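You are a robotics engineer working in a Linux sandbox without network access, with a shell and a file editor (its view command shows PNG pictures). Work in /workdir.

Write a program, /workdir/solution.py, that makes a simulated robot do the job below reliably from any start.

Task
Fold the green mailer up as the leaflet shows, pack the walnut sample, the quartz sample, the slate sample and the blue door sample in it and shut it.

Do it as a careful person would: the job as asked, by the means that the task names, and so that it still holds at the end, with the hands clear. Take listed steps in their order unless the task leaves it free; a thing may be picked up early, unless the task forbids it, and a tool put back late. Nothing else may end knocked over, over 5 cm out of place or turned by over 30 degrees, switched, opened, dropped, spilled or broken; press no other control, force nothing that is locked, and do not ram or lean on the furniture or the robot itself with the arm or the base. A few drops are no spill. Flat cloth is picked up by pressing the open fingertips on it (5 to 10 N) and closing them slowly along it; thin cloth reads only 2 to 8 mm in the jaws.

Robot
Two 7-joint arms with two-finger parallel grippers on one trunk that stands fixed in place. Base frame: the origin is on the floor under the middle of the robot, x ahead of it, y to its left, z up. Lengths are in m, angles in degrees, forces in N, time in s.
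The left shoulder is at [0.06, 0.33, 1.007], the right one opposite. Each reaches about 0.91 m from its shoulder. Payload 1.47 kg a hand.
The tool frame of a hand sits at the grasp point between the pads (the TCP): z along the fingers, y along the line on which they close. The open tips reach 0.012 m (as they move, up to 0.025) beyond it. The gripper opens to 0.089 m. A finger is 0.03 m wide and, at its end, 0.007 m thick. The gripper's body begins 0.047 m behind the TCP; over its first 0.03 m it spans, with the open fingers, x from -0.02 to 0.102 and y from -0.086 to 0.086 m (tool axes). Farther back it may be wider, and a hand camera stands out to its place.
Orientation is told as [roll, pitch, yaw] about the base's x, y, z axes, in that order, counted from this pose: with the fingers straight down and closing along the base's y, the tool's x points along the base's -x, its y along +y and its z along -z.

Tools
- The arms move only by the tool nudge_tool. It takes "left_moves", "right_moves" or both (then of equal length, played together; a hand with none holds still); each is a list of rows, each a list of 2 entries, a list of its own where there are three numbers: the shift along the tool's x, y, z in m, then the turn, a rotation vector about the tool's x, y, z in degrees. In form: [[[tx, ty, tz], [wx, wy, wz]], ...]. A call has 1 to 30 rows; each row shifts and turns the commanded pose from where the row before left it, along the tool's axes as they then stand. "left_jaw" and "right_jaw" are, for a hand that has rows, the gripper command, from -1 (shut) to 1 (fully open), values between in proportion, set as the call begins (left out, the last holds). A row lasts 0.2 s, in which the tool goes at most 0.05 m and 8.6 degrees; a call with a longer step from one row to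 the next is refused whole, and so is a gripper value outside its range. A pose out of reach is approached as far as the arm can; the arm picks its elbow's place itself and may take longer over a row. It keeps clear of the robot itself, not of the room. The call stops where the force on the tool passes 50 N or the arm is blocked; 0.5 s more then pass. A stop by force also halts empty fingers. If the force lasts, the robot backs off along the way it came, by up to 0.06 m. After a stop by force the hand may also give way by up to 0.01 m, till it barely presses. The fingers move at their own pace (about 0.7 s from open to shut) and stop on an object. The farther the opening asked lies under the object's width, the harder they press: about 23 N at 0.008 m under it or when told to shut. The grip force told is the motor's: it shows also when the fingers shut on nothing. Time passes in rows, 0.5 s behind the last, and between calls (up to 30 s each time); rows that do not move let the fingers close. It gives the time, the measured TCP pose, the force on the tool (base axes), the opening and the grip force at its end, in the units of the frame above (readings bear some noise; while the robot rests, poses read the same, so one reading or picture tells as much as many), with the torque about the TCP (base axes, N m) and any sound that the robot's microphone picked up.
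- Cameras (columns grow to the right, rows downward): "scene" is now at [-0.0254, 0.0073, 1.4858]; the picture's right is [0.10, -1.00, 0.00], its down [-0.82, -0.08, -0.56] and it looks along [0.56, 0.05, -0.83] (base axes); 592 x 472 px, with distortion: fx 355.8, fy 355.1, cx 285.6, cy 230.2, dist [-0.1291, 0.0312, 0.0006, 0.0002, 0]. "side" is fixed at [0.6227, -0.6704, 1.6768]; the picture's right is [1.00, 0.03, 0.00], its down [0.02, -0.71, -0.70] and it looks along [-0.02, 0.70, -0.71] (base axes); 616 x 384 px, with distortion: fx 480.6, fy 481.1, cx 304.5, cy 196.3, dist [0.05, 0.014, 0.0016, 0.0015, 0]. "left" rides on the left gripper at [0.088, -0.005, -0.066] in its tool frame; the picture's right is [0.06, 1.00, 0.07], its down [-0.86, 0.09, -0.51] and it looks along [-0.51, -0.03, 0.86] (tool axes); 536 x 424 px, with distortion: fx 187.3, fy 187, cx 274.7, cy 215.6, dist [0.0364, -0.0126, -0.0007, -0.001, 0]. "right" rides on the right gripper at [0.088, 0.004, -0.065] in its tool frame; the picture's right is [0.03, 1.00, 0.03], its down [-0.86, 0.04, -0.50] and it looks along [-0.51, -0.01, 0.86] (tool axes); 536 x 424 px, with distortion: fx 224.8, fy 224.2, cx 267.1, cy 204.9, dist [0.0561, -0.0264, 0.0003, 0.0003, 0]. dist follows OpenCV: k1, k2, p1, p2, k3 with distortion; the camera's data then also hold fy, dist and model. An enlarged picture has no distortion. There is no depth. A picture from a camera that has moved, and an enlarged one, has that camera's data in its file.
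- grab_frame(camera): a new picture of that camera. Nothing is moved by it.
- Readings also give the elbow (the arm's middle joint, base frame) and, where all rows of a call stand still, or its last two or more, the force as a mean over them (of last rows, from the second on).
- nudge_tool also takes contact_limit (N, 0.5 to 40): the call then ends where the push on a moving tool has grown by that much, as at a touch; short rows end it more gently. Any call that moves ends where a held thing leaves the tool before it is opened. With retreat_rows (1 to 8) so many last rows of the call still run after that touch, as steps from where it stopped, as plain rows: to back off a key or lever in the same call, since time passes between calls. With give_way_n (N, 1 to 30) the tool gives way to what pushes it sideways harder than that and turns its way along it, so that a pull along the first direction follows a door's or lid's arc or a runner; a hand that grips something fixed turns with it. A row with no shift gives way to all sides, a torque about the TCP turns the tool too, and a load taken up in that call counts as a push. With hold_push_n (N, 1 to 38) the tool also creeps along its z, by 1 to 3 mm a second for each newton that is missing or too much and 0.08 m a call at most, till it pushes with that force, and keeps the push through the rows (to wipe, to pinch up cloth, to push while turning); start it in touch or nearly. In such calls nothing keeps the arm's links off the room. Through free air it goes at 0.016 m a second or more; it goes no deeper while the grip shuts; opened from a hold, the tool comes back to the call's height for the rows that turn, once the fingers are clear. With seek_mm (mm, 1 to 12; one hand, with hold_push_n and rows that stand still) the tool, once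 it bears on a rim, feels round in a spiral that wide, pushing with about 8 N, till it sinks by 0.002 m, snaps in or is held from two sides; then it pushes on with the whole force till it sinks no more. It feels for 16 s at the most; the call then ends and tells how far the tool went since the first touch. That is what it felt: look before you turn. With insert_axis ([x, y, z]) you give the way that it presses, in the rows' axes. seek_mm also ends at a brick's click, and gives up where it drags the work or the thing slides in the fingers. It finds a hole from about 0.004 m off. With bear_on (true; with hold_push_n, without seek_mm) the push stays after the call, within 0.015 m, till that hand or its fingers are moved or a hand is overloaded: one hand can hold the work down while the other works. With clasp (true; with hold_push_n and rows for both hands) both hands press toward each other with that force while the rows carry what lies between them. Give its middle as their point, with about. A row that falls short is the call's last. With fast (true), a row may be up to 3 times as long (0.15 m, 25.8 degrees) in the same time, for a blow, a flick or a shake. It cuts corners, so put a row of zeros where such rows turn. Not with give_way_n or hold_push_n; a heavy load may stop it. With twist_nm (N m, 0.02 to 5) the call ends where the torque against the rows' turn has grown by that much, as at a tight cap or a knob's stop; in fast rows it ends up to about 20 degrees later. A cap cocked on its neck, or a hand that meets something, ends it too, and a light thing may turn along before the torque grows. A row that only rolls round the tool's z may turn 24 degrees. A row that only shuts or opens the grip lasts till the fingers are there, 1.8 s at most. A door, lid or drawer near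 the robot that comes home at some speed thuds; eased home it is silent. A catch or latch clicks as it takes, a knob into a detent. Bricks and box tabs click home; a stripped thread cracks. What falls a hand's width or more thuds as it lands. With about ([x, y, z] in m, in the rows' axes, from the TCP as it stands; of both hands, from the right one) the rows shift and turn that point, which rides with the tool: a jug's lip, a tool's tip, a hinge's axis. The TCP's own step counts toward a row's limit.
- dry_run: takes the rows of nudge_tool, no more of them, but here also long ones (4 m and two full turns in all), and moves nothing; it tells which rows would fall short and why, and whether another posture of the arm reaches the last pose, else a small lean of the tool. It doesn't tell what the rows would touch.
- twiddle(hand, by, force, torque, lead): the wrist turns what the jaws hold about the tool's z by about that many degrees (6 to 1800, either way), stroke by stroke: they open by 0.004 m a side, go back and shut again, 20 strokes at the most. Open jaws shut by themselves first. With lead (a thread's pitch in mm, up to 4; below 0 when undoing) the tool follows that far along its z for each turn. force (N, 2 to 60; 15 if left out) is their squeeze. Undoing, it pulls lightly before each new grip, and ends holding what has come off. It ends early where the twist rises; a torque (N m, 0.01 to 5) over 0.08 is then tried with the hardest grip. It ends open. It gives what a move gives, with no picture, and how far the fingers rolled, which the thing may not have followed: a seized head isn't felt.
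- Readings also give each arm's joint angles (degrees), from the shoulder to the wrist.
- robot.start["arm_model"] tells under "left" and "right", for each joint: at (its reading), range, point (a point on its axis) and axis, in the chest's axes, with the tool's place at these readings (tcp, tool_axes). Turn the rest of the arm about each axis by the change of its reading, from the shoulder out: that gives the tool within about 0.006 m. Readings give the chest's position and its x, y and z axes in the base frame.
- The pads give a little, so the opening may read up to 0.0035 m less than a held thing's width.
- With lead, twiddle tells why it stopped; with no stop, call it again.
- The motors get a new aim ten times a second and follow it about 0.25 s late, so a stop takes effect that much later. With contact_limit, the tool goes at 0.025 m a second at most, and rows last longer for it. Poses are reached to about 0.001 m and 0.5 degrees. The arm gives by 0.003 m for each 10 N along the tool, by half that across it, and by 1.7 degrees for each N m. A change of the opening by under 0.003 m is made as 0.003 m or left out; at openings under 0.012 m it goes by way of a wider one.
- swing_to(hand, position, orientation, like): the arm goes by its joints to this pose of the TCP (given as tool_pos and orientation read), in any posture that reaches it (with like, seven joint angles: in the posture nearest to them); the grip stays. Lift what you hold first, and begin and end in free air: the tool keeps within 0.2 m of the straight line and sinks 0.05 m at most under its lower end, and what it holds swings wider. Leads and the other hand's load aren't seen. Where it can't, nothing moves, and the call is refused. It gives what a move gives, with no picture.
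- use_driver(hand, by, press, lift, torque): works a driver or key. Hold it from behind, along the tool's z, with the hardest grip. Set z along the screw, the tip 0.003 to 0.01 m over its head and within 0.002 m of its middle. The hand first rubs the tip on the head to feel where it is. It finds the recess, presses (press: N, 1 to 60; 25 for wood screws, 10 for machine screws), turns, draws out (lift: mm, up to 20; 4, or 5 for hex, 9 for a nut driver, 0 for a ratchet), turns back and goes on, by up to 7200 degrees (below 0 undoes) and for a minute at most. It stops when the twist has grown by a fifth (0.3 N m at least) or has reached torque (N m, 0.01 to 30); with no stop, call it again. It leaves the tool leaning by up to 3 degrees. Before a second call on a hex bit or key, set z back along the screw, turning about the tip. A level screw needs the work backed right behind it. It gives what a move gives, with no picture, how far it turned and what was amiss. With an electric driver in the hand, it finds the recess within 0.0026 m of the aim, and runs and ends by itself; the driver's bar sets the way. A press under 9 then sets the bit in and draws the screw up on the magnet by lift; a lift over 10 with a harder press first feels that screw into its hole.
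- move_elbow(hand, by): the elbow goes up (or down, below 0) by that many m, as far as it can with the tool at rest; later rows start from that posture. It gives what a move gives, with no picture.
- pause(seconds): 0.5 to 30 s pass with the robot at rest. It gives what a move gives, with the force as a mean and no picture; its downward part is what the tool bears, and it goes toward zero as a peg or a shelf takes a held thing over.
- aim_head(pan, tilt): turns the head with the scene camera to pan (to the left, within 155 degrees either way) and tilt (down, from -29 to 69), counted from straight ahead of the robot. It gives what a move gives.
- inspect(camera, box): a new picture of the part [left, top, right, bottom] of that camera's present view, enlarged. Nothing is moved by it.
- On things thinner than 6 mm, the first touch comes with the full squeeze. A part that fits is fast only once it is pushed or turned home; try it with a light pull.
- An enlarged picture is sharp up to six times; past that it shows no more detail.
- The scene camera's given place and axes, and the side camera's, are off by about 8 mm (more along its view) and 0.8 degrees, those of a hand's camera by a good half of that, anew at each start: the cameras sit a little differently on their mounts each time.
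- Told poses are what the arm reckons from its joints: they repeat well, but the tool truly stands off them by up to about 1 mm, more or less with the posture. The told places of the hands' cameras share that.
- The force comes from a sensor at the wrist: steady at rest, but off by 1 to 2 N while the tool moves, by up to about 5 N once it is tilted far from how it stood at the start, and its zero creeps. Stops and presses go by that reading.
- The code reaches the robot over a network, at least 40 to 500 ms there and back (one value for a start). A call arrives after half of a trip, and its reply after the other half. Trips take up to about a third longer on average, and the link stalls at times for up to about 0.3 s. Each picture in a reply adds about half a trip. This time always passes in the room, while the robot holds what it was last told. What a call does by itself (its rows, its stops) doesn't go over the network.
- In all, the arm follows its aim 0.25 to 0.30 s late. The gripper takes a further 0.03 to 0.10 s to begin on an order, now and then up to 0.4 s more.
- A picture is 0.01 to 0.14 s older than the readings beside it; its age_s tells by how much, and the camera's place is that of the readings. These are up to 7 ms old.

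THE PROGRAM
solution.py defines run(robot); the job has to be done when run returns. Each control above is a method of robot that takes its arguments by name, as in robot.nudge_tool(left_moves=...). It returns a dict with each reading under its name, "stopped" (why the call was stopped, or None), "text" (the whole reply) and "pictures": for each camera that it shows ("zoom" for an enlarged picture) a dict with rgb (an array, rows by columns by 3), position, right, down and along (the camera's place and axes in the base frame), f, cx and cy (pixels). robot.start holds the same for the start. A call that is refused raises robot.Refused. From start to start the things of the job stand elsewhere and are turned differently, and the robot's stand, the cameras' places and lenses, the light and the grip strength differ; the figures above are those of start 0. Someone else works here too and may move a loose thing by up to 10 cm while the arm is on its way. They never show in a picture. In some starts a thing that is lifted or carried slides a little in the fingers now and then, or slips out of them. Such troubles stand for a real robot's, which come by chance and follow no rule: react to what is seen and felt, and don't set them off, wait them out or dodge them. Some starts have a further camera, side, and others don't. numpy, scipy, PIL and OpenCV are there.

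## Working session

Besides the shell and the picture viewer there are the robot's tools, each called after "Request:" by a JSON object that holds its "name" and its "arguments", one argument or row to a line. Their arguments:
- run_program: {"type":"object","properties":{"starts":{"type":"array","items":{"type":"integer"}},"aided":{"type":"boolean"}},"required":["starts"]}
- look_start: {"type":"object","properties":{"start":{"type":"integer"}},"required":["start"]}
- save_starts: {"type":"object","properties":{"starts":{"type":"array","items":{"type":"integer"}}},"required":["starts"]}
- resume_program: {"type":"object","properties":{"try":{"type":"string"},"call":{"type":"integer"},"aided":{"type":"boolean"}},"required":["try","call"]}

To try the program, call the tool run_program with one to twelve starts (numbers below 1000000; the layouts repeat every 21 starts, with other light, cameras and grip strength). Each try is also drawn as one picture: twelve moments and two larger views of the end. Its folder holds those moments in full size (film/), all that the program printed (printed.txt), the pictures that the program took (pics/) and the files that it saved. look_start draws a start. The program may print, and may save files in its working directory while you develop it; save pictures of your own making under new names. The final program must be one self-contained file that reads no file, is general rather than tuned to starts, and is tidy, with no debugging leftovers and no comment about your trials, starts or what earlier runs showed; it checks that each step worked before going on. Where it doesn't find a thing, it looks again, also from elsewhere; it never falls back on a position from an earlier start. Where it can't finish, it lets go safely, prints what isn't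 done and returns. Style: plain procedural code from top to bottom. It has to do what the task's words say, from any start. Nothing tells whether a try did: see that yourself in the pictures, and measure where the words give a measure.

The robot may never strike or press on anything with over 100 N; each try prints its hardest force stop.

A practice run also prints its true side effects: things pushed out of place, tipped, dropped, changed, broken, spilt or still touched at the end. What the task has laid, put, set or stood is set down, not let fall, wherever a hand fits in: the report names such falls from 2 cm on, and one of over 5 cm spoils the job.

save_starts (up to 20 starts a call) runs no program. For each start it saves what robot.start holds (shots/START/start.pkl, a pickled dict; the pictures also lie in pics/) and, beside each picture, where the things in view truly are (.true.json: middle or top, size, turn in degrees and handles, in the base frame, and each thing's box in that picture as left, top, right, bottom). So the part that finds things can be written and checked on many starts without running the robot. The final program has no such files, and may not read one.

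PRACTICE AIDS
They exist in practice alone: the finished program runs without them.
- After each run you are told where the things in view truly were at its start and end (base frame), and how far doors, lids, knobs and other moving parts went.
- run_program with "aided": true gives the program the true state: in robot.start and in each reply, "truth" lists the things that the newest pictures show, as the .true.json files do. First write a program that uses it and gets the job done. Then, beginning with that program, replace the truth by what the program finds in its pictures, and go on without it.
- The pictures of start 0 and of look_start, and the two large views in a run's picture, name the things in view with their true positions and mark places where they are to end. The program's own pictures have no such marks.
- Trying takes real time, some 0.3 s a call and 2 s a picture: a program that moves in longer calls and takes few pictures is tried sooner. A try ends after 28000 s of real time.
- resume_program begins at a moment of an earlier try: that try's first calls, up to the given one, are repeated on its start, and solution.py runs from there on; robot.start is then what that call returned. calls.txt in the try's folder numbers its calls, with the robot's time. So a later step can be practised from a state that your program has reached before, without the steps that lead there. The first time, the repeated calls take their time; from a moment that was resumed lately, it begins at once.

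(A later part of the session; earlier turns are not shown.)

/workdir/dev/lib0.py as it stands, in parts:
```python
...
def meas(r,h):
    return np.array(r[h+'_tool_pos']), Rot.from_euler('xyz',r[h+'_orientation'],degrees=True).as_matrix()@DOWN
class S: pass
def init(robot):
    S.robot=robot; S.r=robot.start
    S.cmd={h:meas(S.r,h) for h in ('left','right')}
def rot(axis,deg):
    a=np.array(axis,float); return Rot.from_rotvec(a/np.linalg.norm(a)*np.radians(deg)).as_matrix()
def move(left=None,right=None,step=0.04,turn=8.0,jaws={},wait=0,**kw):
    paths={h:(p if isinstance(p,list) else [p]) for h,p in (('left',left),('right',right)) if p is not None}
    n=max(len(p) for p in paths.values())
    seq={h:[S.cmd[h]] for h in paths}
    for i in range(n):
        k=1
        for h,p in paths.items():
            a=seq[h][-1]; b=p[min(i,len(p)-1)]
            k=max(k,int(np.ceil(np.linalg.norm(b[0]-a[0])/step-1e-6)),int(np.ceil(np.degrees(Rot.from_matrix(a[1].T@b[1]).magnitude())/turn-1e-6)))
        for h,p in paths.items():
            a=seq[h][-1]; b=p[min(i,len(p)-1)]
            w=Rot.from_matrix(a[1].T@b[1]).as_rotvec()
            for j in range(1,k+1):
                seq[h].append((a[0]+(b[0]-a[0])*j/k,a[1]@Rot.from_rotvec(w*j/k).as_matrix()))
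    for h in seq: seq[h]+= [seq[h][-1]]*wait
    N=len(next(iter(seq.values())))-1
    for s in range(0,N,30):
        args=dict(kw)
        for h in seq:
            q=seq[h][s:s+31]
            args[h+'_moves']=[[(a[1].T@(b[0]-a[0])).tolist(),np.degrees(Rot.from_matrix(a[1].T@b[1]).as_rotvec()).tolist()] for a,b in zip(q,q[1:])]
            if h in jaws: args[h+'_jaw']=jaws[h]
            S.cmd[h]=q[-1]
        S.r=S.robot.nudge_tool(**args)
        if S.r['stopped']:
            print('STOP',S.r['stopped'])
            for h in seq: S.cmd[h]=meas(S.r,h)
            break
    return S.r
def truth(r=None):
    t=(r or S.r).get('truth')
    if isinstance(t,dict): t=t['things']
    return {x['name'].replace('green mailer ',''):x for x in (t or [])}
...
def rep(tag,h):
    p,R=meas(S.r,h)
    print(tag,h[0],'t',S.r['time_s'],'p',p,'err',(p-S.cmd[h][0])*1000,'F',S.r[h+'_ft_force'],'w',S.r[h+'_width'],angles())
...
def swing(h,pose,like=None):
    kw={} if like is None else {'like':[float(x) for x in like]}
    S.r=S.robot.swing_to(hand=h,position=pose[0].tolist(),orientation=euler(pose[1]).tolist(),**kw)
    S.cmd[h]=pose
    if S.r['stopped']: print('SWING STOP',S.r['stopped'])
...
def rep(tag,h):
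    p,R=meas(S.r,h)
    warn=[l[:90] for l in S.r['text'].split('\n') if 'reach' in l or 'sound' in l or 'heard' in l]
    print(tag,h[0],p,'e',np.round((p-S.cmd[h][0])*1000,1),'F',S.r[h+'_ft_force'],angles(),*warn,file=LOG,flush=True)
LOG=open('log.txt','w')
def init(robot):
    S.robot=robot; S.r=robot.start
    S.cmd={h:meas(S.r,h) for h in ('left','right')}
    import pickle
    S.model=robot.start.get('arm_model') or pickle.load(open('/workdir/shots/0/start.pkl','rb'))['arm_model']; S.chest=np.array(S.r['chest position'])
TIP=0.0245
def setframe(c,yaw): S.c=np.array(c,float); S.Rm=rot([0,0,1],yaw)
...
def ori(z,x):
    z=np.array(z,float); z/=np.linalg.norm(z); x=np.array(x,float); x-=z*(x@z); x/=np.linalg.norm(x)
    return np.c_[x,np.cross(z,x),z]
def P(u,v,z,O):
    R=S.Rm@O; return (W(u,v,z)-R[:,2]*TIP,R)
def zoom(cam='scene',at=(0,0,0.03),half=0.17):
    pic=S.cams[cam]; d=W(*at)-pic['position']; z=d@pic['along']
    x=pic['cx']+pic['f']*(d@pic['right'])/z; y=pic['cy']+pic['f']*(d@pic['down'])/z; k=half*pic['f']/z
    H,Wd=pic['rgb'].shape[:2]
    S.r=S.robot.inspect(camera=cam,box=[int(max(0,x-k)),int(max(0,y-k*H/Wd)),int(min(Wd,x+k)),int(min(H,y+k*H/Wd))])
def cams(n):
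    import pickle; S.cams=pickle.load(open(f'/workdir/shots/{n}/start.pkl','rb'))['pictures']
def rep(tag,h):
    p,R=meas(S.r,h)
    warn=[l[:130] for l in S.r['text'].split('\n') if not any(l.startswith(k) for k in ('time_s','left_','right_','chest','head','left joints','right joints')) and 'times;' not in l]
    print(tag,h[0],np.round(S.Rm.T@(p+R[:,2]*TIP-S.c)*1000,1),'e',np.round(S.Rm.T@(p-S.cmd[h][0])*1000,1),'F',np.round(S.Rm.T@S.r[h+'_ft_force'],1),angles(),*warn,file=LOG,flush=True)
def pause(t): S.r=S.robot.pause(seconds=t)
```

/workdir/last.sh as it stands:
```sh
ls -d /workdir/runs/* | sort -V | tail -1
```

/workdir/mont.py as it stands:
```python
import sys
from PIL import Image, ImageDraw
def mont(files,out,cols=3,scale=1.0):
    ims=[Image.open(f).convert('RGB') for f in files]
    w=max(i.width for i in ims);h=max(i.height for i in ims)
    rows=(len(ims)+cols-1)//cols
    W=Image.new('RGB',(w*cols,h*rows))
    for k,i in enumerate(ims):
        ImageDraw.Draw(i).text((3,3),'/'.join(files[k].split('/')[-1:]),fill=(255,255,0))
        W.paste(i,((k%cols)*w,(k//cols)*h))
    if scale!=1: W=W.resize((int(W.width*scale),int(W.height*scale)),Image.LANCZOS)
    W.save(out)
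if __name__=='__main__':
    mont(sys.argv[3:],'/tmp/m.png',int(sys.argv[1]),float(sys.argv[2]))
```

```bash
cd /workdir && head -6 runs/008_start0/calls.txt | tr '\n' ';'; cat > dev/e3.py <<'E'
def run(robot):
    init(robot); cams(0)
    setframe([0.511,0.157,0.7438],-84.2)
    OL=ori([0.3,0,-1],[-1,0,0]); OR=ori([0,0,-1],[1,0,0])
    move(left=S.cmd['left'],wait=6,hold_push_n=3); rep('hold','left'); S.cmd['left']=meas(S.r,'left')
    p,R=S.cmd['left']
    move(left=(p+S.Rm@[-0.001,-0.002,0],R),step=0.0005,wait=6,hold_push_n=20,bear_on=True); rep('hold','left')
    L=0.0565; z0=-0.002
    move(right=P(0.06,-0.125,z0,OR))
    for d in (0.002,0.001,0,-0.001,-0.002,-0.003,-0.004):
        move(right=P(0.06,-0.0515-L-0.007-d,z0,OR),wait=2,step=0.003); rep('push %g'%d,'right')
        if abs(S.r['right_ft_force'][0])>2.5: break
    rep('hold','left')
    def arc(a):
        t=np.radians(a); return P(0.06,-0.0515-L*np.cos(t)-0.007-d,z0+L*np.sin(t),OR)
    for a in (15,30,45,60):
        move(right=[arc(b) for b in range(a-12,a+1,3)],wait=2); rep('arc %d'%a,'right')
    zoom('side')
    if truth()['front wall']['now']<20: return
    def face(a,r=0.04):
        t=np.radians(a); return P(0.06,-0.0515-r*np.cos(t)-0.007-0.0015*np.sin(t),0.0015+r*np.sin(t)-0.0015*np.cos(t),OR)
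    for a in (90,110,130,150,170):
        move(right=[face(b) for b in range(90,a+1,10)],wait=3,step=0.01); rep('fold %d'%a,'right')
        if a==130: zoom('side')
        move(right=[face(b) for b in range(a,89,-10)]+[P(0.06,-0.125,0.03,OR)],wait=2,step=0.015); rep('  rel','right')
        pause(5); rep('  5s','left')
        if a==90:
            pause(20); rep('  25s','left')
            move(right=face(90),wait=3,step=0.01); pause(20); rep('fold 20s','right')
            move(right=[P(0.06,-0.125,0.03,OR)],wait=2,step=0.015); rep('  rel','right')
            pause(5); rep('  5s','left')
    pause(30); rep('  35s','left')
    zoom('side')
E
cat dev/lib0.py dev/e3.py > solution.py
```

```text
1 3.2 s swing_to;2 6.2 s swing_to;3 8.6 s nudge_tool;4 10.0 s nudge_tool;5 12.6 s nudge_tool;6 14.4 s nudge_tool;
```

Request:
{"name": "resume_program", "arguments": {
  "try": "008_start0",
  "call": 4,
  "aided": true
}}

```text
start 0: the program ran to its end; ended at 35 s after 15 calls; force stops 0; side effects: sample mailer is still touched; picture: runs/009_start0/film.png
truly, at the start (base frame, m): green mailer middle [0.51, 0.157, 0.746], turned -84.0 degrees; walnut sample middle [0.625, 0.413, 0.752], turned -129.0 degrees; green mailer inside top [0.514, 0.157, 0.747], turned -84.0 degrees; quartz sample middle [0.732, -0.159, 0.752], turned -62.0 degrees; slate sample middle [0.794, -0.055, 0.752], turned 124.0 degrees; blue door sample middle [0.599, 0.499, 0.752], turned 50.0 degrees; green mailer left inner wall middle [0.491, 0.347, 0.746], turned to 0.0 degrees (shut 90.0, open 0.0); green mailer left wall top middle [0.494, 0.316, 0.746], turned to -0.0 degrees (shut 90.0, open 0.0); green mailer left outer wall middle [0.497, 0.284, 0.746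], turned to -0.0 degrees (shut 90.0, open 0.0); green mailer left back ear middle [0.577, 0.281, 0.746], turned to 0.0 degrees (shut 90.0, open 0.0); green mailer left front ear middle [0.42, 0.266, 0.746], turned to -0.0 degrees (shut 90.0, open 0.0); green mailer left lid wing middle [0.658, 0.28, 0.746], turned to 0.0 degrees (shut 90.0, open 0.0); green mailer back wall middle [0.59, 0.165, 0.746], turned to -0.0 degrees (shut 90.0, open 0.0); green mailer front wall middle [0.43, 0.149, 0.746], turned to -0.0 degrees (shut 90.0, open 0.0); green mailer lid middle [0.669, 0.173, 0.746], turned to -0.0 degrees (shut 90.0, open 0.0)
truly, at the end (base frame, m): green mailer middle [0.514, 0.155, 0.746], turned -83.0 degrees; walnut sample middle [0.625, 0.413, 0.752], turned -129.0 degrees; green mailer inside top [0.518, 0.156, 0.747], turned -83.0 degrees; quartz sample middle [0.732, -0.159, 0.752], turned -62.0 degrees; slate sample middle [0.794, -0.055, 0.752], turned 124.0 degrees; blue door sample middle [0.599, 0.499, 0.752], turned 50.0 degrees; green mailer left outer wall middle [0.499, 0.282, 0.746], turned to 0.8 degrees (shut 90.0, open 0.0); green mailer left back ear middle [0.578, 0.282, 0.746], turned to 1.3 degrees (shut 90.0, open 0.0); green mailer left wall top middle [0.494, 0.314, 0.746], turned to 0.0 degrees (shut 90.0, open 0.0); green mailer front wall middle [0.435, 0.145, 0.746], turned to 1.2 degrees (shut 90.0, open 0.0); green mailer right front ear middle [0.451, 0.029, 0.746], turned to -0.0 degrees (shut 90.0, open 0.0); green mailer back wall middle [0.595, 0.166, 0.746], turned to 0.0 degrees (shut 90.0, open 0.0); green mailer left inner wall middle [0.491, 0.345, 0.747], turned to -0.0 degrees (shut 90.0, open 0.0); green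 mailer left front ear middle [0.421, 0.262, 0.747], turned to 1.4 degrees (shut 90.0, open 0.0); green mailer right outer wall middle [0.53, 0.029, 0.746], turned to 0.0 degrees (shut 90.0, open 0.0); green mailer left lid wing middle [0.659, 0.283, 0.746], turned to 1.4 degrees (shut 90.0, open 0.0)
truly, parts that move: green mailer left inner wall turns from 90 (shut) to 0 (open) degrees: 0 at the start, 0 to 0 on the way, -0 at the end; green mailer left wall top turns from 90 (shut) to 0 (open) degrees: -0 at the start, -0 to -0 on the way, 0 at the end; green mailer left outer wall turns from 90 (shut) to 0 (open) degrees: -0 at the start, -0 to 0.8 on the way, 0.8 at the end; green mailer left back ear turns from 90 (shut) to 0 (open) degrees: 0 at the start, 0 to 1.3 on the way, 1.3 at the end; green mailer left front ear turns from 90 (shut) to 0 (open) degrees: -0 at the start, -0 to 1.4 on the way, 1.4 at the end; green mailer left lid wing turns from 90 (shut) to 0 (open) degrees: 0 at the start, 0 to 1.4 on the way, 1.4 at the end; green mailer back wall turns from 90 (shut) to 0 (open) degrees: -0 at the start, -0 to -0 on the way, 0 at the end; green mailer front wall turns from 90 (shut) to 0 (open) degrees: -0 at the start, -0 to 1.2 on the way, 1.2 at the end
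```

```bash
cd /workdir && D=$(bash last.sh); cat $D/log.txt| grep -v -e chest -e width -e grasp -e moment -e head; python3 mont.py 3 0.8 $D/pics/*zoom.png
```

```text
hold l [-83.5  29.3   7.1] e [ 1.4 -0.2 -5. ] F [-0.1 -0.9  3.1]  |[0.51, 0.157, 0.746] -84 0
hold l [-83.3  29.9   6.6] e [ 1.4  2.4 -0.5] F [-3.1 -5.3 21.1]  |[0.511, 0.157, 0.746] -84 0
push 0.002 r [  59.7 -117.1   -1.6] e [-0.3 -0.   0.4] F [-0.2 -0.1  0. ]  |[0.511, 0.157, 0.746] -84 0
push 0.001 r [  59.7 -116.3   -1.3] e [-0.3 -0.2  0.7] F [-0.4 -0.2  0.1]  |[0.511, 0.157, 0.746] -84 0
push 0 r [  60.  -115.8   -1.3] e [-0.1 -0.7  0.7] F [ 0.2 -1.1  0. ]  |[0.511, 0.156, 0.746] -84 0
push -0.001 r [  59.9 -114.8   -1.5] e [-0.2 -0.7  0.5] F [ 1.  -2.  -0.1]  |[0.511, 0.156, 0.746] -84 0
push -0.002 r [  60.3 -114.1   -1.4] e [ 0.2 -1.   0.6] F [ 1.9 -2.7  0.2]  |[0.512, 0.156, 0.746] -84 0
push -0.003 r [  60.6 -113.2   -1.7] e [ 0.5 -1.1  0.3] F [ 1.7 -2.5  0.4]  |[0.513, 0.156, 0.746] -84 0
push -0.004 r [  60.3 -112.8   -1.8] e [ 0.2 -1.7  0.2] F [ 1.6 -3.1  0.3]  |[0.513, 0.156, 0.746] -83 0
hold l [-82.9  30.6   6.8] e [ 1.8  3.  -0.3] F [-2.4 -3.7 19.8]  |[0.513, 0.156, 0.746] -83 0
arc 15 r [  59.4 -109.1   12.9] e [-0.5 -0.1  0.3] F [-0.3 -0.3 -0.3] F=1.2 Lbe=1.3 Lfe=1.4 Lwg=1.4 Lout=0.8 |[0.514, 0.155, 0.746] -83 0
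arc 30 r [  59.8 -103.3   26.7] e [-0.1  0.1  0.5] F [ 0.   0.2 -0.2] F=1.2 Lbe=1.3 Lfe=1.4 Lwg=1.4 Lout=0.8 |[0.514, 0.155, 0.746] -83 0
arc 45 r [ 59.4 -94.6  38.3] e [-0.5 -0.2  0.3] F [-0.1  0.  -0.1] F=1.2 Lbe=1.3 Lfe=1.4 Lwg=1.4 Lout=0.8 |[0.514, 0.155, 0.746] -83 0
arc 60 r [ 59.6 -83.8  46.8] e [-0.3 -1.1 -0.1] F [-0.3 -0.4 -0.3] F=1.2 Lbe=1.3 Lfe=1.4 Lwg=1.4 Lout=0.8 |[0.514, 0.155, 0.746] -83 0
```

```bash
cd /workdir && python3 - <<'E'
s=open('dev/e3.py').read()
a=s.index("    move(left=S.cmd['left'],wait=6"); b=s.index("    L=0.0565")
s=s[:a]+"""    OL=ori([0.6,-0.3,-1],[-1,0.5,0])
    move(left=[P(-0.085,0.03,0.03,OL),P(0.04,0.035,0.03,OL),P(0.04,0.035,0.016,OL)]); rep('hold','left')
    move(left=S.cmd['left'],wait=8,hold_push_n=14,bear_on=True); rep('hold','left')
"""+s[b:]
s=s.replace("P(0.06,","P(0.03,").replace("0.511,0.157","0.510,0.157")
open('dev/e3.py','w').write(s)
E
cat dev/lib0.py dev/e3.py > solution.py
```

```text
(no output)
```

Request:
{"name": "resume_program", "arguments": {
  "try": "008_start0",
  "call": 4,
  "aided": true
}}

```text
start 0: the program ran to its end; ended at 33 s after 13 calls; force stops 0; side effects: sample mailer is still touched; picture: runs/010_start0/film.png
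truly, at the start (base frame, m): green mailer middle [0.51, 0.157, 0.746], turned -84.0 degrees; walnut sample middle [0.625, 0.413, 0.752], turned -129.0 degrees; green mailer inside top [0.514, 0.157, 0.747], turned -84.0 degrees; quartz sample middle [0.732, -0.159, 0.752], turned -62.0 degrees; slate sample middle [0.794, -0.055, 0.752], turned 124.0 degrees; blue door sample middle [0.599, 0.499, 0.752], turned 50.0 degrees; green mailer left inner wall middle [0.491, 0.347, 0.746], turned to 0.0 degrees (shut 90.0, open 0.0); green mailer left wall top middle [0.494, 0.316, 0.746], turned to -0.0 degrees (shut 90.0, open 0.0); green mailer left outer wall middle [0.497, 0.284, 0.746], turned to -0.0 degrees (shut 90.0, open 0.0); green mailer left back ear middle [0.577, 0.281, 0.746], turned to 0.0 degrees (shut 90.0, open 0.0); green mailer left front ear middle [0.42, 0.266, 0.746], turned to -0.0 degrees (shut 90.0, open 0.0); green mailer left lid wing middle [0.658, 0.28, 0.746], turned to 0.0 degrees (shut 90.0, open 0.0); green mailer back wall middle [0.59, 0.165, 0.746], turned to -0.0 degrees (shut 90.0, open 0.0); green mailer front wall middle [0.43, 0.149, 0.746], turned to -0.0 degrees (shut 90.0, open 0.0); green mailer lid middle [0.669, 0.173, 0.746], turned to -0.0 degrees (shut 90.0, open 0.0)
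truly, at the end (base frame, m): green mailer middle [0.516, 0.154, 0.746], turned -86.0 degrees; walnut sample middle [0.625, 0.413, 0.752], turned -129.0 degrees; green mailer inside top [0.52, 0.155, 0.747], turned -86.0 degrees; quartz sample middle [0.732, -0.159, 0.752], turned -62.0 degrees; slate sample middle [0.794, -0.055, 0.752], turned 124.0 degrees; blue door sample middle [0.599, 0.499, 0.752], turned 50.0 degrees; green mailer back wall middle [0.597, 0.161, 0.746], turned to 0.0 degrees (shut 90.0, open 0.0); green mailer front wall middle [0.437, 0.148, 0.752], turned to 12.8 degrees (shut 90.0, open 0.0); green mailer right back ear middle [0.604, 0.044, 0.746], turned to 0.0 degrees (shut 90.0, open 0.0); green mailer right outer wall middle [0.526, 0.027, 0.746], turned to 0.8 degrees (shut 90.0, open 0.0); green mailer right front ear middle [0.447, 0.031, 0.752], turned to -0.0 degrees (shut 90.0, open 0.0); green mailer lid middle [0.675, 0.167, 0.746], turned to 0.2 degrees (shut 90.0, open 0.0); green mailer right wall top middle [0.529, -0.005, 0.746], turned to -0.0 degrees (shut 90.0, open 0.0); green mailer right lid wing middle [0.684, 0.059, 0.746], turned to 0.0 degrees (shut 90.0, open 0.0); green mailer left back ear middle [0.586, 0.278, 0.746], turned to 0.1 degrees (shut 90.0, open 0.0); green mailer left front ear middle [0.429, 0.265, 0.752], turned to -0.0 degrees (shut 90.0, open 0.0)
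truly, parts that move: green mailer left inner wall turns from 90 (shut) to 0 (open) degrees: 0 at the start, 0 to 0 on the way, 0 at the end; green mailer left wall top turns from 90 (shut) to 0 (open) degrees: -0 at the start, -0 to -0 on the way, -0 at the end; green mailer left outer wall turns from 90 (shut) to 0 (open) degrees: -0 at the start, -0 to -0 on the way, 0 at the end; green mailer left back ear turns from 90 (shut) to 0 (open) degrees: 0 at the start, 0 to 0.1 on the way, 0.1 at the end; green mailer left front ear turns from 90 (shut) to 0 (open) degrees: -0 at the start, -0 to -0 on the way, -0 at the end; green mailer left lid wing turns from 90 (shut) to 0 (open) degrees: 0 at the start, 0 to 0 on the way, 0 at the end; green mailer back wall turns from 90 (shut) to 0 (open) degrees: -0 at the start, -0 to 8.7 on the way, 0 at the end; green mailer front wall turns from 90 (shut) to 0 (open) degrees: -0 at the start, -0 to 12.8 on the way, 12.8 at the end
```

```bash
cd /workdir && D=$(bash last.sh); cat $D/log.txt| grep -v -e chest -e width -e grasp -e moment -e head; python3 mont.py 3 0.8 $D/pics/*zoom.png
```

```text
hold l [40.1 35.1 15.2] e [ 0.1  0.1 -0.7] F [-0.1  0.  -0.2]  |[0.51, 0.157, 0.746] -84 0
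hold l [44.  34.9 10.6] e [ 4.  -0.3 -5.3] F [-5.5 -1.3 14.4]  |[0.511, 0.155, 0.746] -84 0
push 0.002 r [  29.5 -117.3   -1.6] e [-0.5 -0.3  0.4] F [-0.2 -0.1  0.1]  |[0.511, 0.155, 0.746] -84 0
push 0.001 r [  29.3 -116.7   -1.6] e [-0.7 -0.7  0.4] F [-0.2  0.  -0.1]  |[0.511, 0.155, 0.746] -84 0
push 0 r [  29.4 -114.7   -1.4] e [-0.6  0.3  0.6] F [-0.  -0.2  0. ]  |[0.511, 0.155, 0.746] -84 0
push -0.001 r [  29.2 -114.4   -1.2] e [-0.8 -0.3  0.8] F [ 0.1 -1.4  0.6]  |[0.511, 0.155, 0.746] -84 0
push -0.002 r [  29.  -114.2   -1.5] e [-1.1 -1.1  0.5] F [ 0.6 -4.   2.1]  |[0.511, 0.155, 0.746] -84 0
hold l [44.2 34.9 10.6] e [ 4.2 -0.2 -5.3] F [-4.3 -0.9 13.9]  |[0.511, 0.155, 0.746] -84 0
arc 15 r [  30.  -112.8   11.7] e [ 0.1 -1.6 -0.9] F [ 0.3 -3.9 -1.6] B=2.6 F=5 |[0.512, 0.154, 0.748] -84 3
arc 30 r [  29.8 -110.    24.4] e [-0.2 -4.4 -1.9] F [ 1.1 -8.  -1.1] B=5.8 F=8.4 Rout=1 |[0.513, 0.154, 0.751] -84 6
arc 45 r [  28.5 -104.    36.3] e [-1.4 -7.3 -1.7] F [  0.5 -11.4   0.4] B=8.7 F=12.6 Rout=1.5 |[0.516, 0.154, 0.753] -85 9
arc 60 r [ 29.2 -85.1  46.8] e [-0.7 -0.5 -0.1] F [-0.2  0.4  0.1] F=12.8 Rout=0.8 |[0.516, 0.154, 0.746] -86 0
```

```bash
cd /workdir && sed -i 's/P(0.04,0.035,/P(0.04,0.012,/g' dev/e3.py && cat dev/lib0.py dev/e3.py > solution.py
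```

```text
(no output)
```

Request:
{"name": "resume_program", "arguments": {
  "try": "008_start0",
  "call": 4,
  "aided": true
}}

```text
start 0: the program ran to its end; ended at 33 s after 13 calls; force stops 0; side effects: sample mailer is still touched; picture: runs/011_start0/film.png
truly, at the start (base frame, m): green mailer middle [0.51, 0.157, 0.746], turned -84.0 degrees; walnut sample middle [0.625, 0.413, 0.752], turned -129.0 degrees; green mailer inside top [0.514, 0.157, 0.747], turned -84.0 degrees; quartz sample middle [0.732, -0.159, 0.752], turned -62.0 degrees; slate sample middle [0.794, -0.055, 0.752], turned 124.0 degrees; blue door sample middle [0.599, 0.499, 0.752], turned 50.0 degrees; green mailer left inner wall middle [0.491, 0.347, 0.746], turned to 0.0 degrees (shut 90.0, open 0.0); green mailer left wall top middle [0.494, 0.316, 0.746], turned to -0.0 degrees (shut 90.0, open 0.0); green mailer left outer wall middle [0.497, 0.284, 0.746], turned to -0.0 degrees (shut 90.0, open 0.0); green mailer left back ear middle [0.577, 0.281, 0.746], turned to 0.0 degrees (shut 90.0, open 0.0); green mailer left front ear middle [0.42, 0.266, 0.746], turned to -0.0 degrees (shut 90.0, open 0.0); green mailer left lid wing middle [0.658, 0.28, 0.746], turned to 0.0 degrees (shut 90.0, open 0.0); green mailer back wall middle [0.59, 0.165, 0.746], turned to -0.0 degrees (shut 90.0, open 0.0); green mailer front wall middle [0.43, 0.149, 0.746], turned to -0.0 degrees (shut 90.0, open 0.0); green mailer lid middle [0.669, 0.173, 0.746], turned to -0.0 degrees (shut 90.0, open 0.0)
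truly, at the end (base frame, m): green mailer middle [0.512, 0.154, 0.746], turned -84.0 degrees; walnut sample middle [0.625, 0.413, 0.752], turned -129.0 degrees; green mailer inside top [0.516, 0.154, 0.747], turned -84.0 degrees; quartz sample middle [0.732, -0.159, 0.752], turned -62.0 degrees; slate sample middle [0.794, -0.055, 0.752], turned 124.0 degrees; blue door sample middle [0.599, 0.499, 0.752], turned 50.0 degrees; green mailer front wall middle [0.432, 0.146, 0.746], turned to 0.7 degrees (shut 90.0, open 0.0); green mailer back wall middle [0.592, 0.162, 0.746], turned to 0.0 degrees (shut 90.0, open 0.0); green mailer right outer wall middle [0.525, 0.027, 0.746], turned to 0.0 degrees (shut 90.0, open 0.0); green mailer right back ear middle [0.603, 0.045, 0.746], turned to 0.0 degrees (shut 90.0, open 0.0); green mailer right front ear middle [0.445, 0.029, 0.746], turned to 0.0 degrees (shut 90.0, open 0.0); green mailer right wall top middle [0.528, -0.005, 0.746], turned to -0.0 degrees (shut 90.0, open 0.0); green mailer lid middle [0.671, 0.17, 0.746], turned to -0.0 degrees (shut 90.0, open 0.0); green mailer left front ear middle [0.421, 0.263, 0.746], turned to 0.0 degrees (shut 90.0, open 0.0); green mailer left outer wall middle [0.499, 0.281, 0.746], turned to 0.0 degrees (shut 90.0, open 0.0); green mailer left back ear middle [0.579, 0.279, 0.746], turned to 0.0 degrees (shut 90.0, open 0.0)
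truly, parts that move: green mailer left inner wall turns from 90 (shut) to 0 (open) degrees: 0 at the start, 0 to 0 on the way, 0 at the end; green mailer left wall top turns from 90 (shut) to 0 (open) degrees: -0 at the start, -0 to -0 on the way, -0 at the end; green mailer left outer wall turns from 90 (shut) to 0 (open) degrees: -0 at the start, -0 to -0 on the way, 0 at the end; green mailer left back ear turns from 90 (shut) to 0 (open) degrees: 0 at the start, 0 to 0 on the way, 0 at the end; green mailer left front ear turns from 90 (shut) to 0 (open) degrees: -0 at the start, -0 to -0 on the way, 0 at the end; green mailer left lid wing turns from 90 (shut) to 0 (open) degrees: 0 at the start, 0 to 0 on the way, 0 at the end; green mailer back wall turns from 90 (shut) to 0 (open) degrees: -0 at the start, -0 to -0 on the way, 0 at the end; green mailer front wall turns from 90 (shut) to 0 (open) degrees: -0 at the start, -0 to 0.7 on the way, 0.7 at the end
```

```bash
cd /workdir && D=$(bash last.sh); cat $D/log.txt| grep -v -e chest -e width -e grasp -e moment -e head; python3 mont.py 3 0.8 $D/pics/*zoom.png
```

```text
hold l [40.3 12.3 15.5] e [ 0.3  0.4 -0.5] F [-0.2  0.  -0.1]  |[0.51, 0.157, 0.746] -84 0
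hold l [44.2 12.2 10.6] e [ 4.2  0.1 -5.3] F [-5.2 -1.1 13.2]  |[0.511, 0.155, 0.746] -84 0
push 0.002 r [  29.5 -116.8   -2.1] e [-0.5  0.2 -0.1] F [-0.1  0.  -0.2]  |[0.511, 0.155, 0.746] -84 0
push 0.001 r [  29.3 -116.1   -2.1] e [-0.8 -0.  -0.1] F [-0.2  0.1 -0.1]  |[0.511, 0.155, 0.746] -84 0
push 0 r [  29.4 -115.    -2. ] e [-0.7  0.   0. ] F [0. 0. 0.]  |[0.511, 0.155, 0.746] -84 0
push -0.001 r [  29.3 -114.6   -1.7] e [-0.7 -0.5  0.3] F [ 0.  -0.8  0.3]  |[0.511, 0.154, 0.746] -84 0
push -0.002 r [  29.3 -114.3   -1.8] e [-0.8 -1.1  0.2] F [ 0.8 -3.   1.2]  |[0.511, 0.154, 0.746] -84 0
hold l [44.7 12.4 10.6] e [ 4.7  0.2 -5.3] F [-4.4 -0.3 13.1]  |[0.511, 0.154, 0.746] -84 0
arc 15 r [  29.5 -111.2   13. ] e [-0.4 -0.2  0.4] F [ 0.   0.  -0.1] F=0.7 |[0.512, 0.154, 0.746] -84 0
arc 30 r [  29.3 -105.5   26.4] e [-0.6 -0.2  0.1] F [-0.3 -0.1  0.2] F=0.7 |[0.512, 0.154, 0.746] -84 0
arc 45 r [ 29.4 -96.6  38.3] e [-0.5 -0.2  0.3] F [-0.1  0.   0. ] F=0.7 |[0.512, 0.154, 0.746] -84 0
arc 60 r [ 29.4 -84.9  47. ] e [-0.5 -0.3  0.1] F [-0.2 -0.1 -0.2] F=0.7 |[0.512, 0.154, 0.746] -84 0
```

```bash
cd /workdir && cat > dev/e3.py <<'E'
def run(robot):
    init(robot); cams(0)
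    setframe([0.512,0.154,0.7438],-84.2)
    OR=ori([0,0.7,-1],[1,0,0]); 
    def arc(a,r=0.056,ov=0.010):
        t=np.radians(a); p=np.array([0.05,-0.0515-r*np.cos(t),r*np.sin(t)])
        n=np.array([0,1,0.7]);n/=np.linalg.norm(n)
        return P(*(p-0.008*n+ov*OR[:,2]),OR)
    move(right=[P(0.05,-0.13,0.03,OR),P(0.05,-0.125,-0.012,OR),arc(0)],wait=2); rep('arc 0','right')
    for a in (4,8,15,30,45,60):
        move(right=arc(a),wait=2,step=0.005); rep('arc %d'%a,'right')
    zoom('side')
    if truth()['front wall']['now']<20: return
    OR=ori([0,0.4,-1],[1,0,0]); 
    move(right=[P(0.05,-0.125,0.03,OR)],wait=2,step=0.015); rep('  rel','right')
    def face(a,r=0.04):
        t=np.radians(a); return P(0.05,-0.0515-r*np.cos(t)-0.007-0.0015*np.sin(t),0.0015+r*np.sin(t)-0.0015*np.cos(t),OR)
    for a in (90,110,130,150):
        move(right=[face(b) for b in range(90,a+1,10)],wait=3,step=0.01); rep('fold %d'%a,'right')
        if a==130: zoom('side')
        move(right=[face(b) for b in range(a,89,-10)]+[P(0.05,-0.11,0.03,OR)],wait=2,step=0.015); rep('  rel','right')
        pause(5); rep('  5s','left')
        if a==90:
            pause(20); rep('  25s','left')
            move(right=face(90),wait=3,step=0.01); pause(20); rep('fold 20s','right')
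            move(right=[P(0.05,-0.11,0.03,OR)],wait=2,step=0.015); rep('  rel','right')
            pause(5); rep('  5s','left')
    pause(30); rep('  35s','left')
    zoom('side')
E
cat dev/lib0.py dev/e3.py > solution.py
```

```text
(no output)
```

Request:
{"name": "resume_program", "arguments": {
  "try": "011_start0",
  "call": 16,
  "aided": true
}}

```text
start 0: the program ran to its end; ended at 45 s after 8 calls; force stops 0; side effects: sample mailer is still touched; picture: runs/012_start0/film.png
truly, at the start (base frame, m): green mailer middle [0.51, 0.157, 0.746], turned -84.0 degrees; walnut sample middle [0.625, 0.413, 0.752], turned -129.0 degrees; green mailer inside top [0.514, 0.157, 0.747], turned -84.0 degrees; quartz sample middle [0.732, -0.159, 0.752], turned -62.0 degrees; slate sample middle [0.794, -0.055, 0.752], turned 124.0 degrees; blue door sample middle [0.599, 0.499, 0.752], turned 50.0 degrees; green mailer left inner wall middle [0.491, 0.347, 0.746], turned to 0.0 degrees (shut 90.0, open 0.0); green mailer left wall top middle [0.494, 0.316, 0.746], turned to -0.0 degrees (shut 90.0, open 0.0); green mailer left outer wall middle [0.497, 0.284, 0.746], turned to -0.0 degrees (shut 90.0, open 0.0); green mailer left back ear middle [0.577, 0.281, 0.746], turned to 0.0 degrees (shut 90.0, open 0.0); green mailer left front ear middle [0.42, 0.266, 0.746], turned to -0.0 degrees (shut 90.0, open 0.0); green mailer left lid wing middle [0.658, 0.28, 0.746], turned to 0.0 degrees (shut 90.0, open 0.0); green mailer back wall middle [0.59, 0.165, 0.746], turned to -0.0 degrees (shut 90.0, open 0.0); green mailer front wall middle [0.43, 0.149, 0.746], turned to -0.0 degrees (shut 90.0, open 0.0); green mailer lid middle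 [0.669, 0.173, 0.746], turned to -0.0 degrees (shut 90.0, open 0.0)
truly, at the end (base frame, m): green mailer middle [0.517, 0.154, 0.746], turned -84.0 degrees; walnut sample middle [0.625, 0.413, 0.752], turned -129.0 degrees; green mailer inside top [0.521, 0.154, 0.747], turned -84.0 degrees; quartz sample middle [0.732, -0.159, 0.752], turned -62.0 degrees; slate sample middle [0.794, -0.055, 0.752], turned 124.0 degrees; blue door sample middle [0.599, 0.499, 0.752], turned 50.0 degrees; green mailer front wall middle [0.437, 0.145, 0.746], turned to 0.0 degrees (shut 90.0, open 0.0); green mailer back wall middle [0.597, 0.162, 0.746], turned to 0.0 degrees (shut 90.0, open 0.0); green mailer right front ear middle [0.451, 0.028, 0.746], turned to 0.0 degrees (shut 90.0, open 0.0); green mailer right outer wall middle [0.531, 0.027, 0.746], turned to 0.0 degrees (shut 90.0, open 0.0); green mailer right back ear middle [0.608, 0.045, 0.746], turned to 0.0 degrees (shut 90.0, open 0.0); green mailer right wall top middle [0.534, -0.005, 0.746], turned to -0.0 degrees (shut 90.0, open 0.0); green mailer lid middle [0.675, 0.171, 0.746], turned to -0.0 degrees (shut 90.0, open 0.0); green mailer left outer wall middle [0.503, 0.28, 0.746], turned to 0.0 degrees (shut 90.0, open 0.0); green mailer left back ear middle [0.582, 0.279, 0.746], turned to 0.0 degrees (shut 90.0, open 0.0); green mailer right inner wall middle [0.538, -0.037, 0.746], turned to -0.0 degrees (shut 90.0, open 0.0)
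truly, parts that move: green mailer left inner wall turns from 90 (shut) to 0 (open) degrees: 0 at the start, 0 to 0 on the way, 0 at the end; green mailer left wall top turns from 90 (shut) to 0 (open) degrees: -0 at the start, -0 to -0 on the way, -0 at the end; green mailer left outer wall turns from 90 (shut) to 0 (open) degrees: -0 at the start, -0 to -0 on the way, 0 at the end; green mailer left back ear turns from 90 (shut) to 0 (open) degrees: 0 at the start, 0 to 0 on the way, 0 at the end; green mailer left front ear turns from 90 (shut) to 0 (open) degrees: -0 at the start, -0 to -0 on the way, 0 at the end; green mailer left lid wing turns from 90 (shut) to 0 (open) degrees: 0 at the start, 0 to 0 on the way, 0 at the end; green mailer back wall turns from 90 (shut) to 0 (open) degrees: -0 at the start, -0 to -0 on the way, 0 at the end; green mailer front wall turns from 90 (shut) to 0 (open) degrees: -0 at the start, -0 to 5.5 on the way, 0 at the end
```

```bash
cd /workdir && D=$(bash last.sh); cat $D/log.txt| grep -v -e chest -e width -e grasp -e moment -e head; python3 mont.py 3 0.8 $D/pics/*zoom.png
```

```text
arc 0 r [  50.3 -113.   -12.8] e [ 0.2 -4.6  0. ] F [ 2.3 -9.4  3. ]  |[0.514, 0.154, 0.746] -84 0
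arc 4 r [  50.4 -113.1  -10.9] e [ 0.3 -4.7 -1.9] F [ 1.1 -7.3 -1. ] F=2 |[0.514, 0.154, 0.746] -84 0
arc 8 r [  50.4 -112.    -7.1] e [ 0.3 -4.  -2. ] F [ 1.5 -7.  -1.1] F=5.5 |[0.515, 0.154, 0.746] -84 0
arc 15 r [  50.8 -108.9    1. ] e [ 0.8 -2.3 -0.6] F [ 0.6 -4.5 -1. ] F=2.9 |[0.516, 0.154, 0.746] -84 0
arc 30 r [  50.5 -101.4   15.5] e [ 0.5 -0.5  0.3] F [-0.  -0.3 -0.1]  |[0.517, 0.154, 0.746] -84 0
arc 45 r [ 50.2 -92.6  27.4] e [ 0.2 -0.7  0.6] F [-0.2 -0.4 -0.1]  |[0.517, 0.154, 0.746] -84 0
arc 60 r [ 50.3 -81.2  36.3] e [ 0.2 -0.8  0.6] F [-0.  -0.2 -0.1]  |[0.517, 0.154, 0.746] -84 0
```

```bash
cd /workdir && cat > dev/cam.py <<'E'
import numpy as np, cv2, json, pickle
from PIL import Image
def load(png):
    d=json.load(open(png[:-4]+'.json')); d={k:(np.array(v) if isinstance(v,list) else v) for k,v in d.items()}
    d['rgb']=np.array(Image.open(png).convert('RGB')); return d
def project(pic,P):
    d=np.asarray(P,float)-pic['position']; z=d@pic['along']; x=d@pic['right']/z; y=d@pic['down']/z
    if 'dist' in pic:
        k1,k2,p1,p2,k3=pic['dist']; r=x*x+y*y; g=1+k1*r+k2*r*r+k3*r**3
        x,y=x*g+2*p1*x*y+p2*(r+2*x*x),y*g+p1*(r+2*y*y)+2*p2*x*y
    return np.stack([pic['cx']+pic['f']*x,pic['cy']+pic.get('fy',pic['f'])*y],-1)
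def back(pic,px,z):
    K=np.array([[pic['f'],0,pic['cx']],[0,pic.get('fy',pic['f']),pic['cy']],[0,0,1]])
    n=cv2.undistortPoints(np.array(px,float).reshape(-1,1,2),K,np.array(pic.get('dist',np.zeros(5)),float))[:,0]
    d=n[:,:1]*pic['right']+n[:,1:]*pic['down']+pic['along']
    return pic['position']+d*((z-pic['position'][2])/d[:,2:])
E
cd dev; python3 -c "
from cam import *
p=load('../runs/003_start0/pics/011_zoom.png')
print(back(p,[[2,386],[590,375]],0.744))
p=load('../runs/003_start0/pics/012_zoom.png')
print(back(p,[[2,109],[534,57]],0.744))
"
cat > e4.py <<'E'
def run(robot):
    init(robot); cams(0)
    setframe([0.455,-0.2,0.7438],-83.5)
    for name,O in (('back',ori([0,0,-1],[1,0,0])),('side',ori([0,0,-1],[0,1,0]))):
        if name=='back': swing('right',P(0,-0.05,0.15,O),[10,0,0,110,0,60,90])
        move(right=[P(0,-0.05,0.05,O),P(0,-0.05,-0.004,O)],jaws={'right':-1})
        v=-0.04
        for d in (0.004,0.002,0.003,0.006,0.01,0.015,0.02,0.03,0.04,0.05,0.06):
            if name=='side' and d>0.05: break
            move(right=P(0,v-0.012,-d,O))
            move(right=P(0,v+0.07,-d,O),step=0.003,contact_limit=2.5); 
            p,R=meas(S.r,'right'); q=S.Rm.T@(p+R[:,2]*TIP-S.c); v=q[1]; print(name,q*1000,file=LOG,flush=True)
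            move(right=P(0,v-0.012,-d,O))
    for ax in ([0,1,0],[1,0,0]):
        for t in (0,10,20,35,50):
            O=rot(ax,t)@ori([0,0,-1],[0,1,0])
            move(right=[P(0,-0.05,0.04,O),P(0,0.08,0.04,O),P(0,0.08,0.022,O)] if t==0 else [P(0,0.08,0.022,S.Rm.T@S.cmd['right'][1]),P(0,0.08,0.022,O)])
            move(right=P(0,0.08,-0.01,O),step=0.003,contact_limit=2.5); rep(f'tilt {ax} {t}','right')
E
cd ..; sed -i "s/print('STOP',S.r\['stopped'\])/'as was asked' in S.r['stopped'] or print('STOP',S.r['stopped'])/; s/and 'times;' not in l/and 'times;' not in l and 'as was asked' not in l/" dev/lib0.py; cat dev/lib0.py dev/e4.py > solution.py
```

```text
[[ 0.39067892  0.3873536   0.744     ]
 [ 0.44611698 -0.08143091  0.744     ]]
[[ 0.44990263 -0.08033167  0.744     ]
 [ 0.38331485  0.41320233  0.744     ]]
```

Request:
{"name": "run_program", "arguments": {
  "starts": [0]
}}

```text
start 0: the program ran to its end; ended at 138 s after 86 calls; force stops 0; side effects: none; picture: runs/013_start0/film.png
truly, at the start (base frame, m): green mailer middle [0.51, 0.157, 0.746], turned -84.0 degrees; walnut sample middle [0.625, 0.413, 0.752], turned -129.0 degrees; green mailer inside top [0.514, 0.157, 0.747], turned -84.0 degrees; quartz sample middle [0.732, -0.159, 0.752], turned -62.0 degrees; slate sample middle [0.794, -0.055, 0.752], turned 124.0 degrees; blue door sample middle [0.599, 0.499, 0.752], turned 50.0 degrees; green mailer left inner wall middle [0.491, 0.347, 0.746], turned to 0.0 degrees (shut 90.0, open 0.0); green mailer left wall top middle [0.494, 0.316, 0.746], turned to -0.0 degrees (shut 90.0, open 0.0); green mailer left outer wall middle [0.497, 0.284, 0.746], turned to -0.0 degrees (shut 90.0, open 0.0); green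 mailer left back ear middle [0.577, 0.281, 0.746], turned to 0.0 degrees (shut 90.0, open 0.0); green mailer left front ear middle [0.42, 0.266, 0.746], turned to -0.0 degrees (shut 90.0, open 0.0); green mailer left lid wing middle [0.658, 0.28, 0.746], turned to 0.0 degrees (shut 90.0, open 0.0); green mailer back wall middle [0.59, 0.165, 0.746], turned to -0.0 degrees (shut 90.0, open 0.0); green mailer front wall middle [0.43, 0.149, 0.746], turned to -0.0 degrees (shut 90.0, open 0.0); green mailer lid middle [0.669, 0.173, 0.746], turned to -0.0 degrees (shut 90.0, open 0.0)
truly, at the end (base frame, m): green mailer middle [0.51, 0.157, 0.746], turned -84.0 degrees; walnut sample middle [0.625, 0.413, 0.752], turned -129.0 degrees; green mailer inside top [0.514, 0.157, 0.747], turned -84.0 degrees; quartz sample middle [0.732, -0.159, 0.752], turned -62.0 degrees; slate sample middle [0.794, -0.055, 0.752], turned 124.0 degrees; blue door sample middle [0.599, 0.499, 0.752], turned 50.0 degrees; green mailer right inner wall middle [0.529, -0.034, 0.746], turned to 0.0 degrees (shut 90.0, open 0.0); green mailer right wall top middle [0.526, -0.002, 0.746], turned to -0.0 degrees (shut 90.0, open 0.0); green mailer right outer wall middle [0.523, 0.03, 0.746], turned to -0.0 degrees (shut 90.0, open 0.0); green mailer right front ear middle [0.443, 0.032, 0.746], turned to -0.0 degrees (shut 90.0, open 0.0); green mailer right back ear middle [0.6, 0.048, 0.746], turned to 0.0 degrees (shut 90.0, open 0.0); green mailer right lid wing middle [0.68, 0.065, 0.746], turned to 0.0 degrees (shut 90.0, open 0.0); green mailer left inner wall middle [0.491, 0.347, 0.746], turned to 0.0 degrees (shut 90.0, open 0.0); green mailer left wall top middle [0.494, 0.316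, 0.746], turned to -0.0 degrees (shut 90.0, open 0.0); green mailer left outer wall middle [0.497, 0.284, 0.746], turned to -0.0 degrees (shut 90.0, open 0.0); green mailer left back ear middle [0.577, 0.281, 0.746], turned to 0.0 degrees (shut 90.0, open 0.0)
truly, parts that move: green mailer left inner wall turns from 90 (shut) to 0 (open) degrees: 0 at the start, 0 to 0 on the way, 0 at the end; green mailer left wall top turns from 90 (shut) to 0 (open) degrees: -0 at the start, -0 to -0 on the way, -0 at the end; green mailer left outer wall turns from 90 (shut) to 0 (open) degrees: -0 at the start, -0 to -0 on the way, -0 at the end; green mailer left back ear turns from 90 (shut) to 0 (open) degrees: 0 at the start, 0 to 0 on the way, 0 at the end; green mailer left front ear turns from 90 (shut) to 0 (open) degrees: -0 at the start, -0 to -0 on the way, -0 at the end; green mailer left lid wing turns from 90 (shut) to 0 (open) degrees: 0 at the start, 0 to 0 on the way, 0 at the end; green mailer back wall turns from 90 (shut) to 0 (open) degrees: -0 at the start, -0 to -0 on the way, -0 at the end; green mailer front wall turns from 90 (shut) to 0 (open) degrees: -0 at the start, -0 to -0 on the way, -0 at the end
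```

```bash
cd /workdir && D=$(bash last.sh); cat $D/log.txt
```

```text
back [ 0.1399 15.0708 -3.9998]
back [ 0.5709 15.1098 -1.7996]
back [-0.6708 15.1376 -3.1993]
back [ 0.3269 14.735  -5.9996]
back [-0.5959  8.6126 -9.7998]
back [  0.4203   8.6981 -15.7998]
back [  0.2325   8.6063 -19.7996]
back [  0.0071   8.7196 -30.0993]
back [ -0.3862   8.5182 -40.0998]
back [  0.1537   0.2162 -49.2996]
back [ -0.1967 -11.1947 -56.3987]
side [-0.0928  6.6734 -4.5998]
side [ 0.3159  6.7274 -2.3998]
side [-0.7007  6.8557 -2.4996]
side [ 0.3001  6.7059 -5.6993]
side [  0.2703   6.5011 -10.0998]
side [ -0.2689   6.8947 -15.0998]
side [ -0.303    6.8104 -19.5996]
side [  0.3812   6.418  -30.3998]
side [  0.312    6.8468 -39.7994]
side [ -0.303    6.8531 -50.1994]
tilt [0, 1, 0] 0 r [ 0.1 80.3  0.1] e [0. 0. 0.] F [-0.2  0.   0.1] 
tilt [0, 1, 0] 10 r [-0.1 80.4  1. ] e [0. 0. 0.] F [ 0.2  0.2 -0.3] 
tilt [0, 1, 0] 20 r [ 0.1 79.5  1.6] e [0. 0. 0.] F [-0.2 -0.1 -0.1] 
tilt [0, 1, 0] 35 r [-0.1 79.8  2.8] e [0. 0. 0.] F [-0.1 -0.6  0.2] 
tilt [0, 1, 0] 50 r [-0.2 80.7  5. ] e [0. 0. 0.] F [ 0.1 -0.1 -0.2] 
tilt [1, 0, 0] 0 r [-0.1 79.5  0.2] e [0. 0. 0.] F [ 0.2  0.7 -0.2] 
tilt [1, 0, 0] 10 r [ 0.1 80.1  2.7] e [0. 0. 0.] F [-0.1  0.2  0.1] 
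tilt [1, 0, 0] 20 r [ 0.1 79.5  5.5] e [0. 0. 0.] F [ 0.5 -0.4  0.6] 
tilt [1, 0, 0] 35 r [-0.9 80.3  8.7] e [0. 0. 0.] F [ 0.1 -0.3  0.2] 
tilt [1, 0, 0] 50 r [ 0.4 79.8 11.8] e [0. 0. 0.] F [ 0.3 -0.4  0.2] 
```

```bash
cd /workdir
python3 - <<'E'
s=open('dev/e3.py').read()
s=s.replace("ov=0.010","ov=0.016").replace("p-0.008*n","p-0.0135*n").replace("P(0.05,-0.125,-0.012,OR)","P(0.05,-0.13,-0.02,OR)").replace("OR=ori([0,0.7,-1],[1,0,0])","OR=ori([0,0.9,-1],[1,0,0])").replace("n=np.array([0,1,0.7])","n=np.array([0,1,0.9])")
s=s.replace("for a in (4,8,15,30,45,60)","for a in (4,8,12,16,22,30,45,60)")
open('dev/e3.py','w').write(s)
E
cat dev/lib0.py dev/e3.py > solution.py
```

```text
(no output)
```

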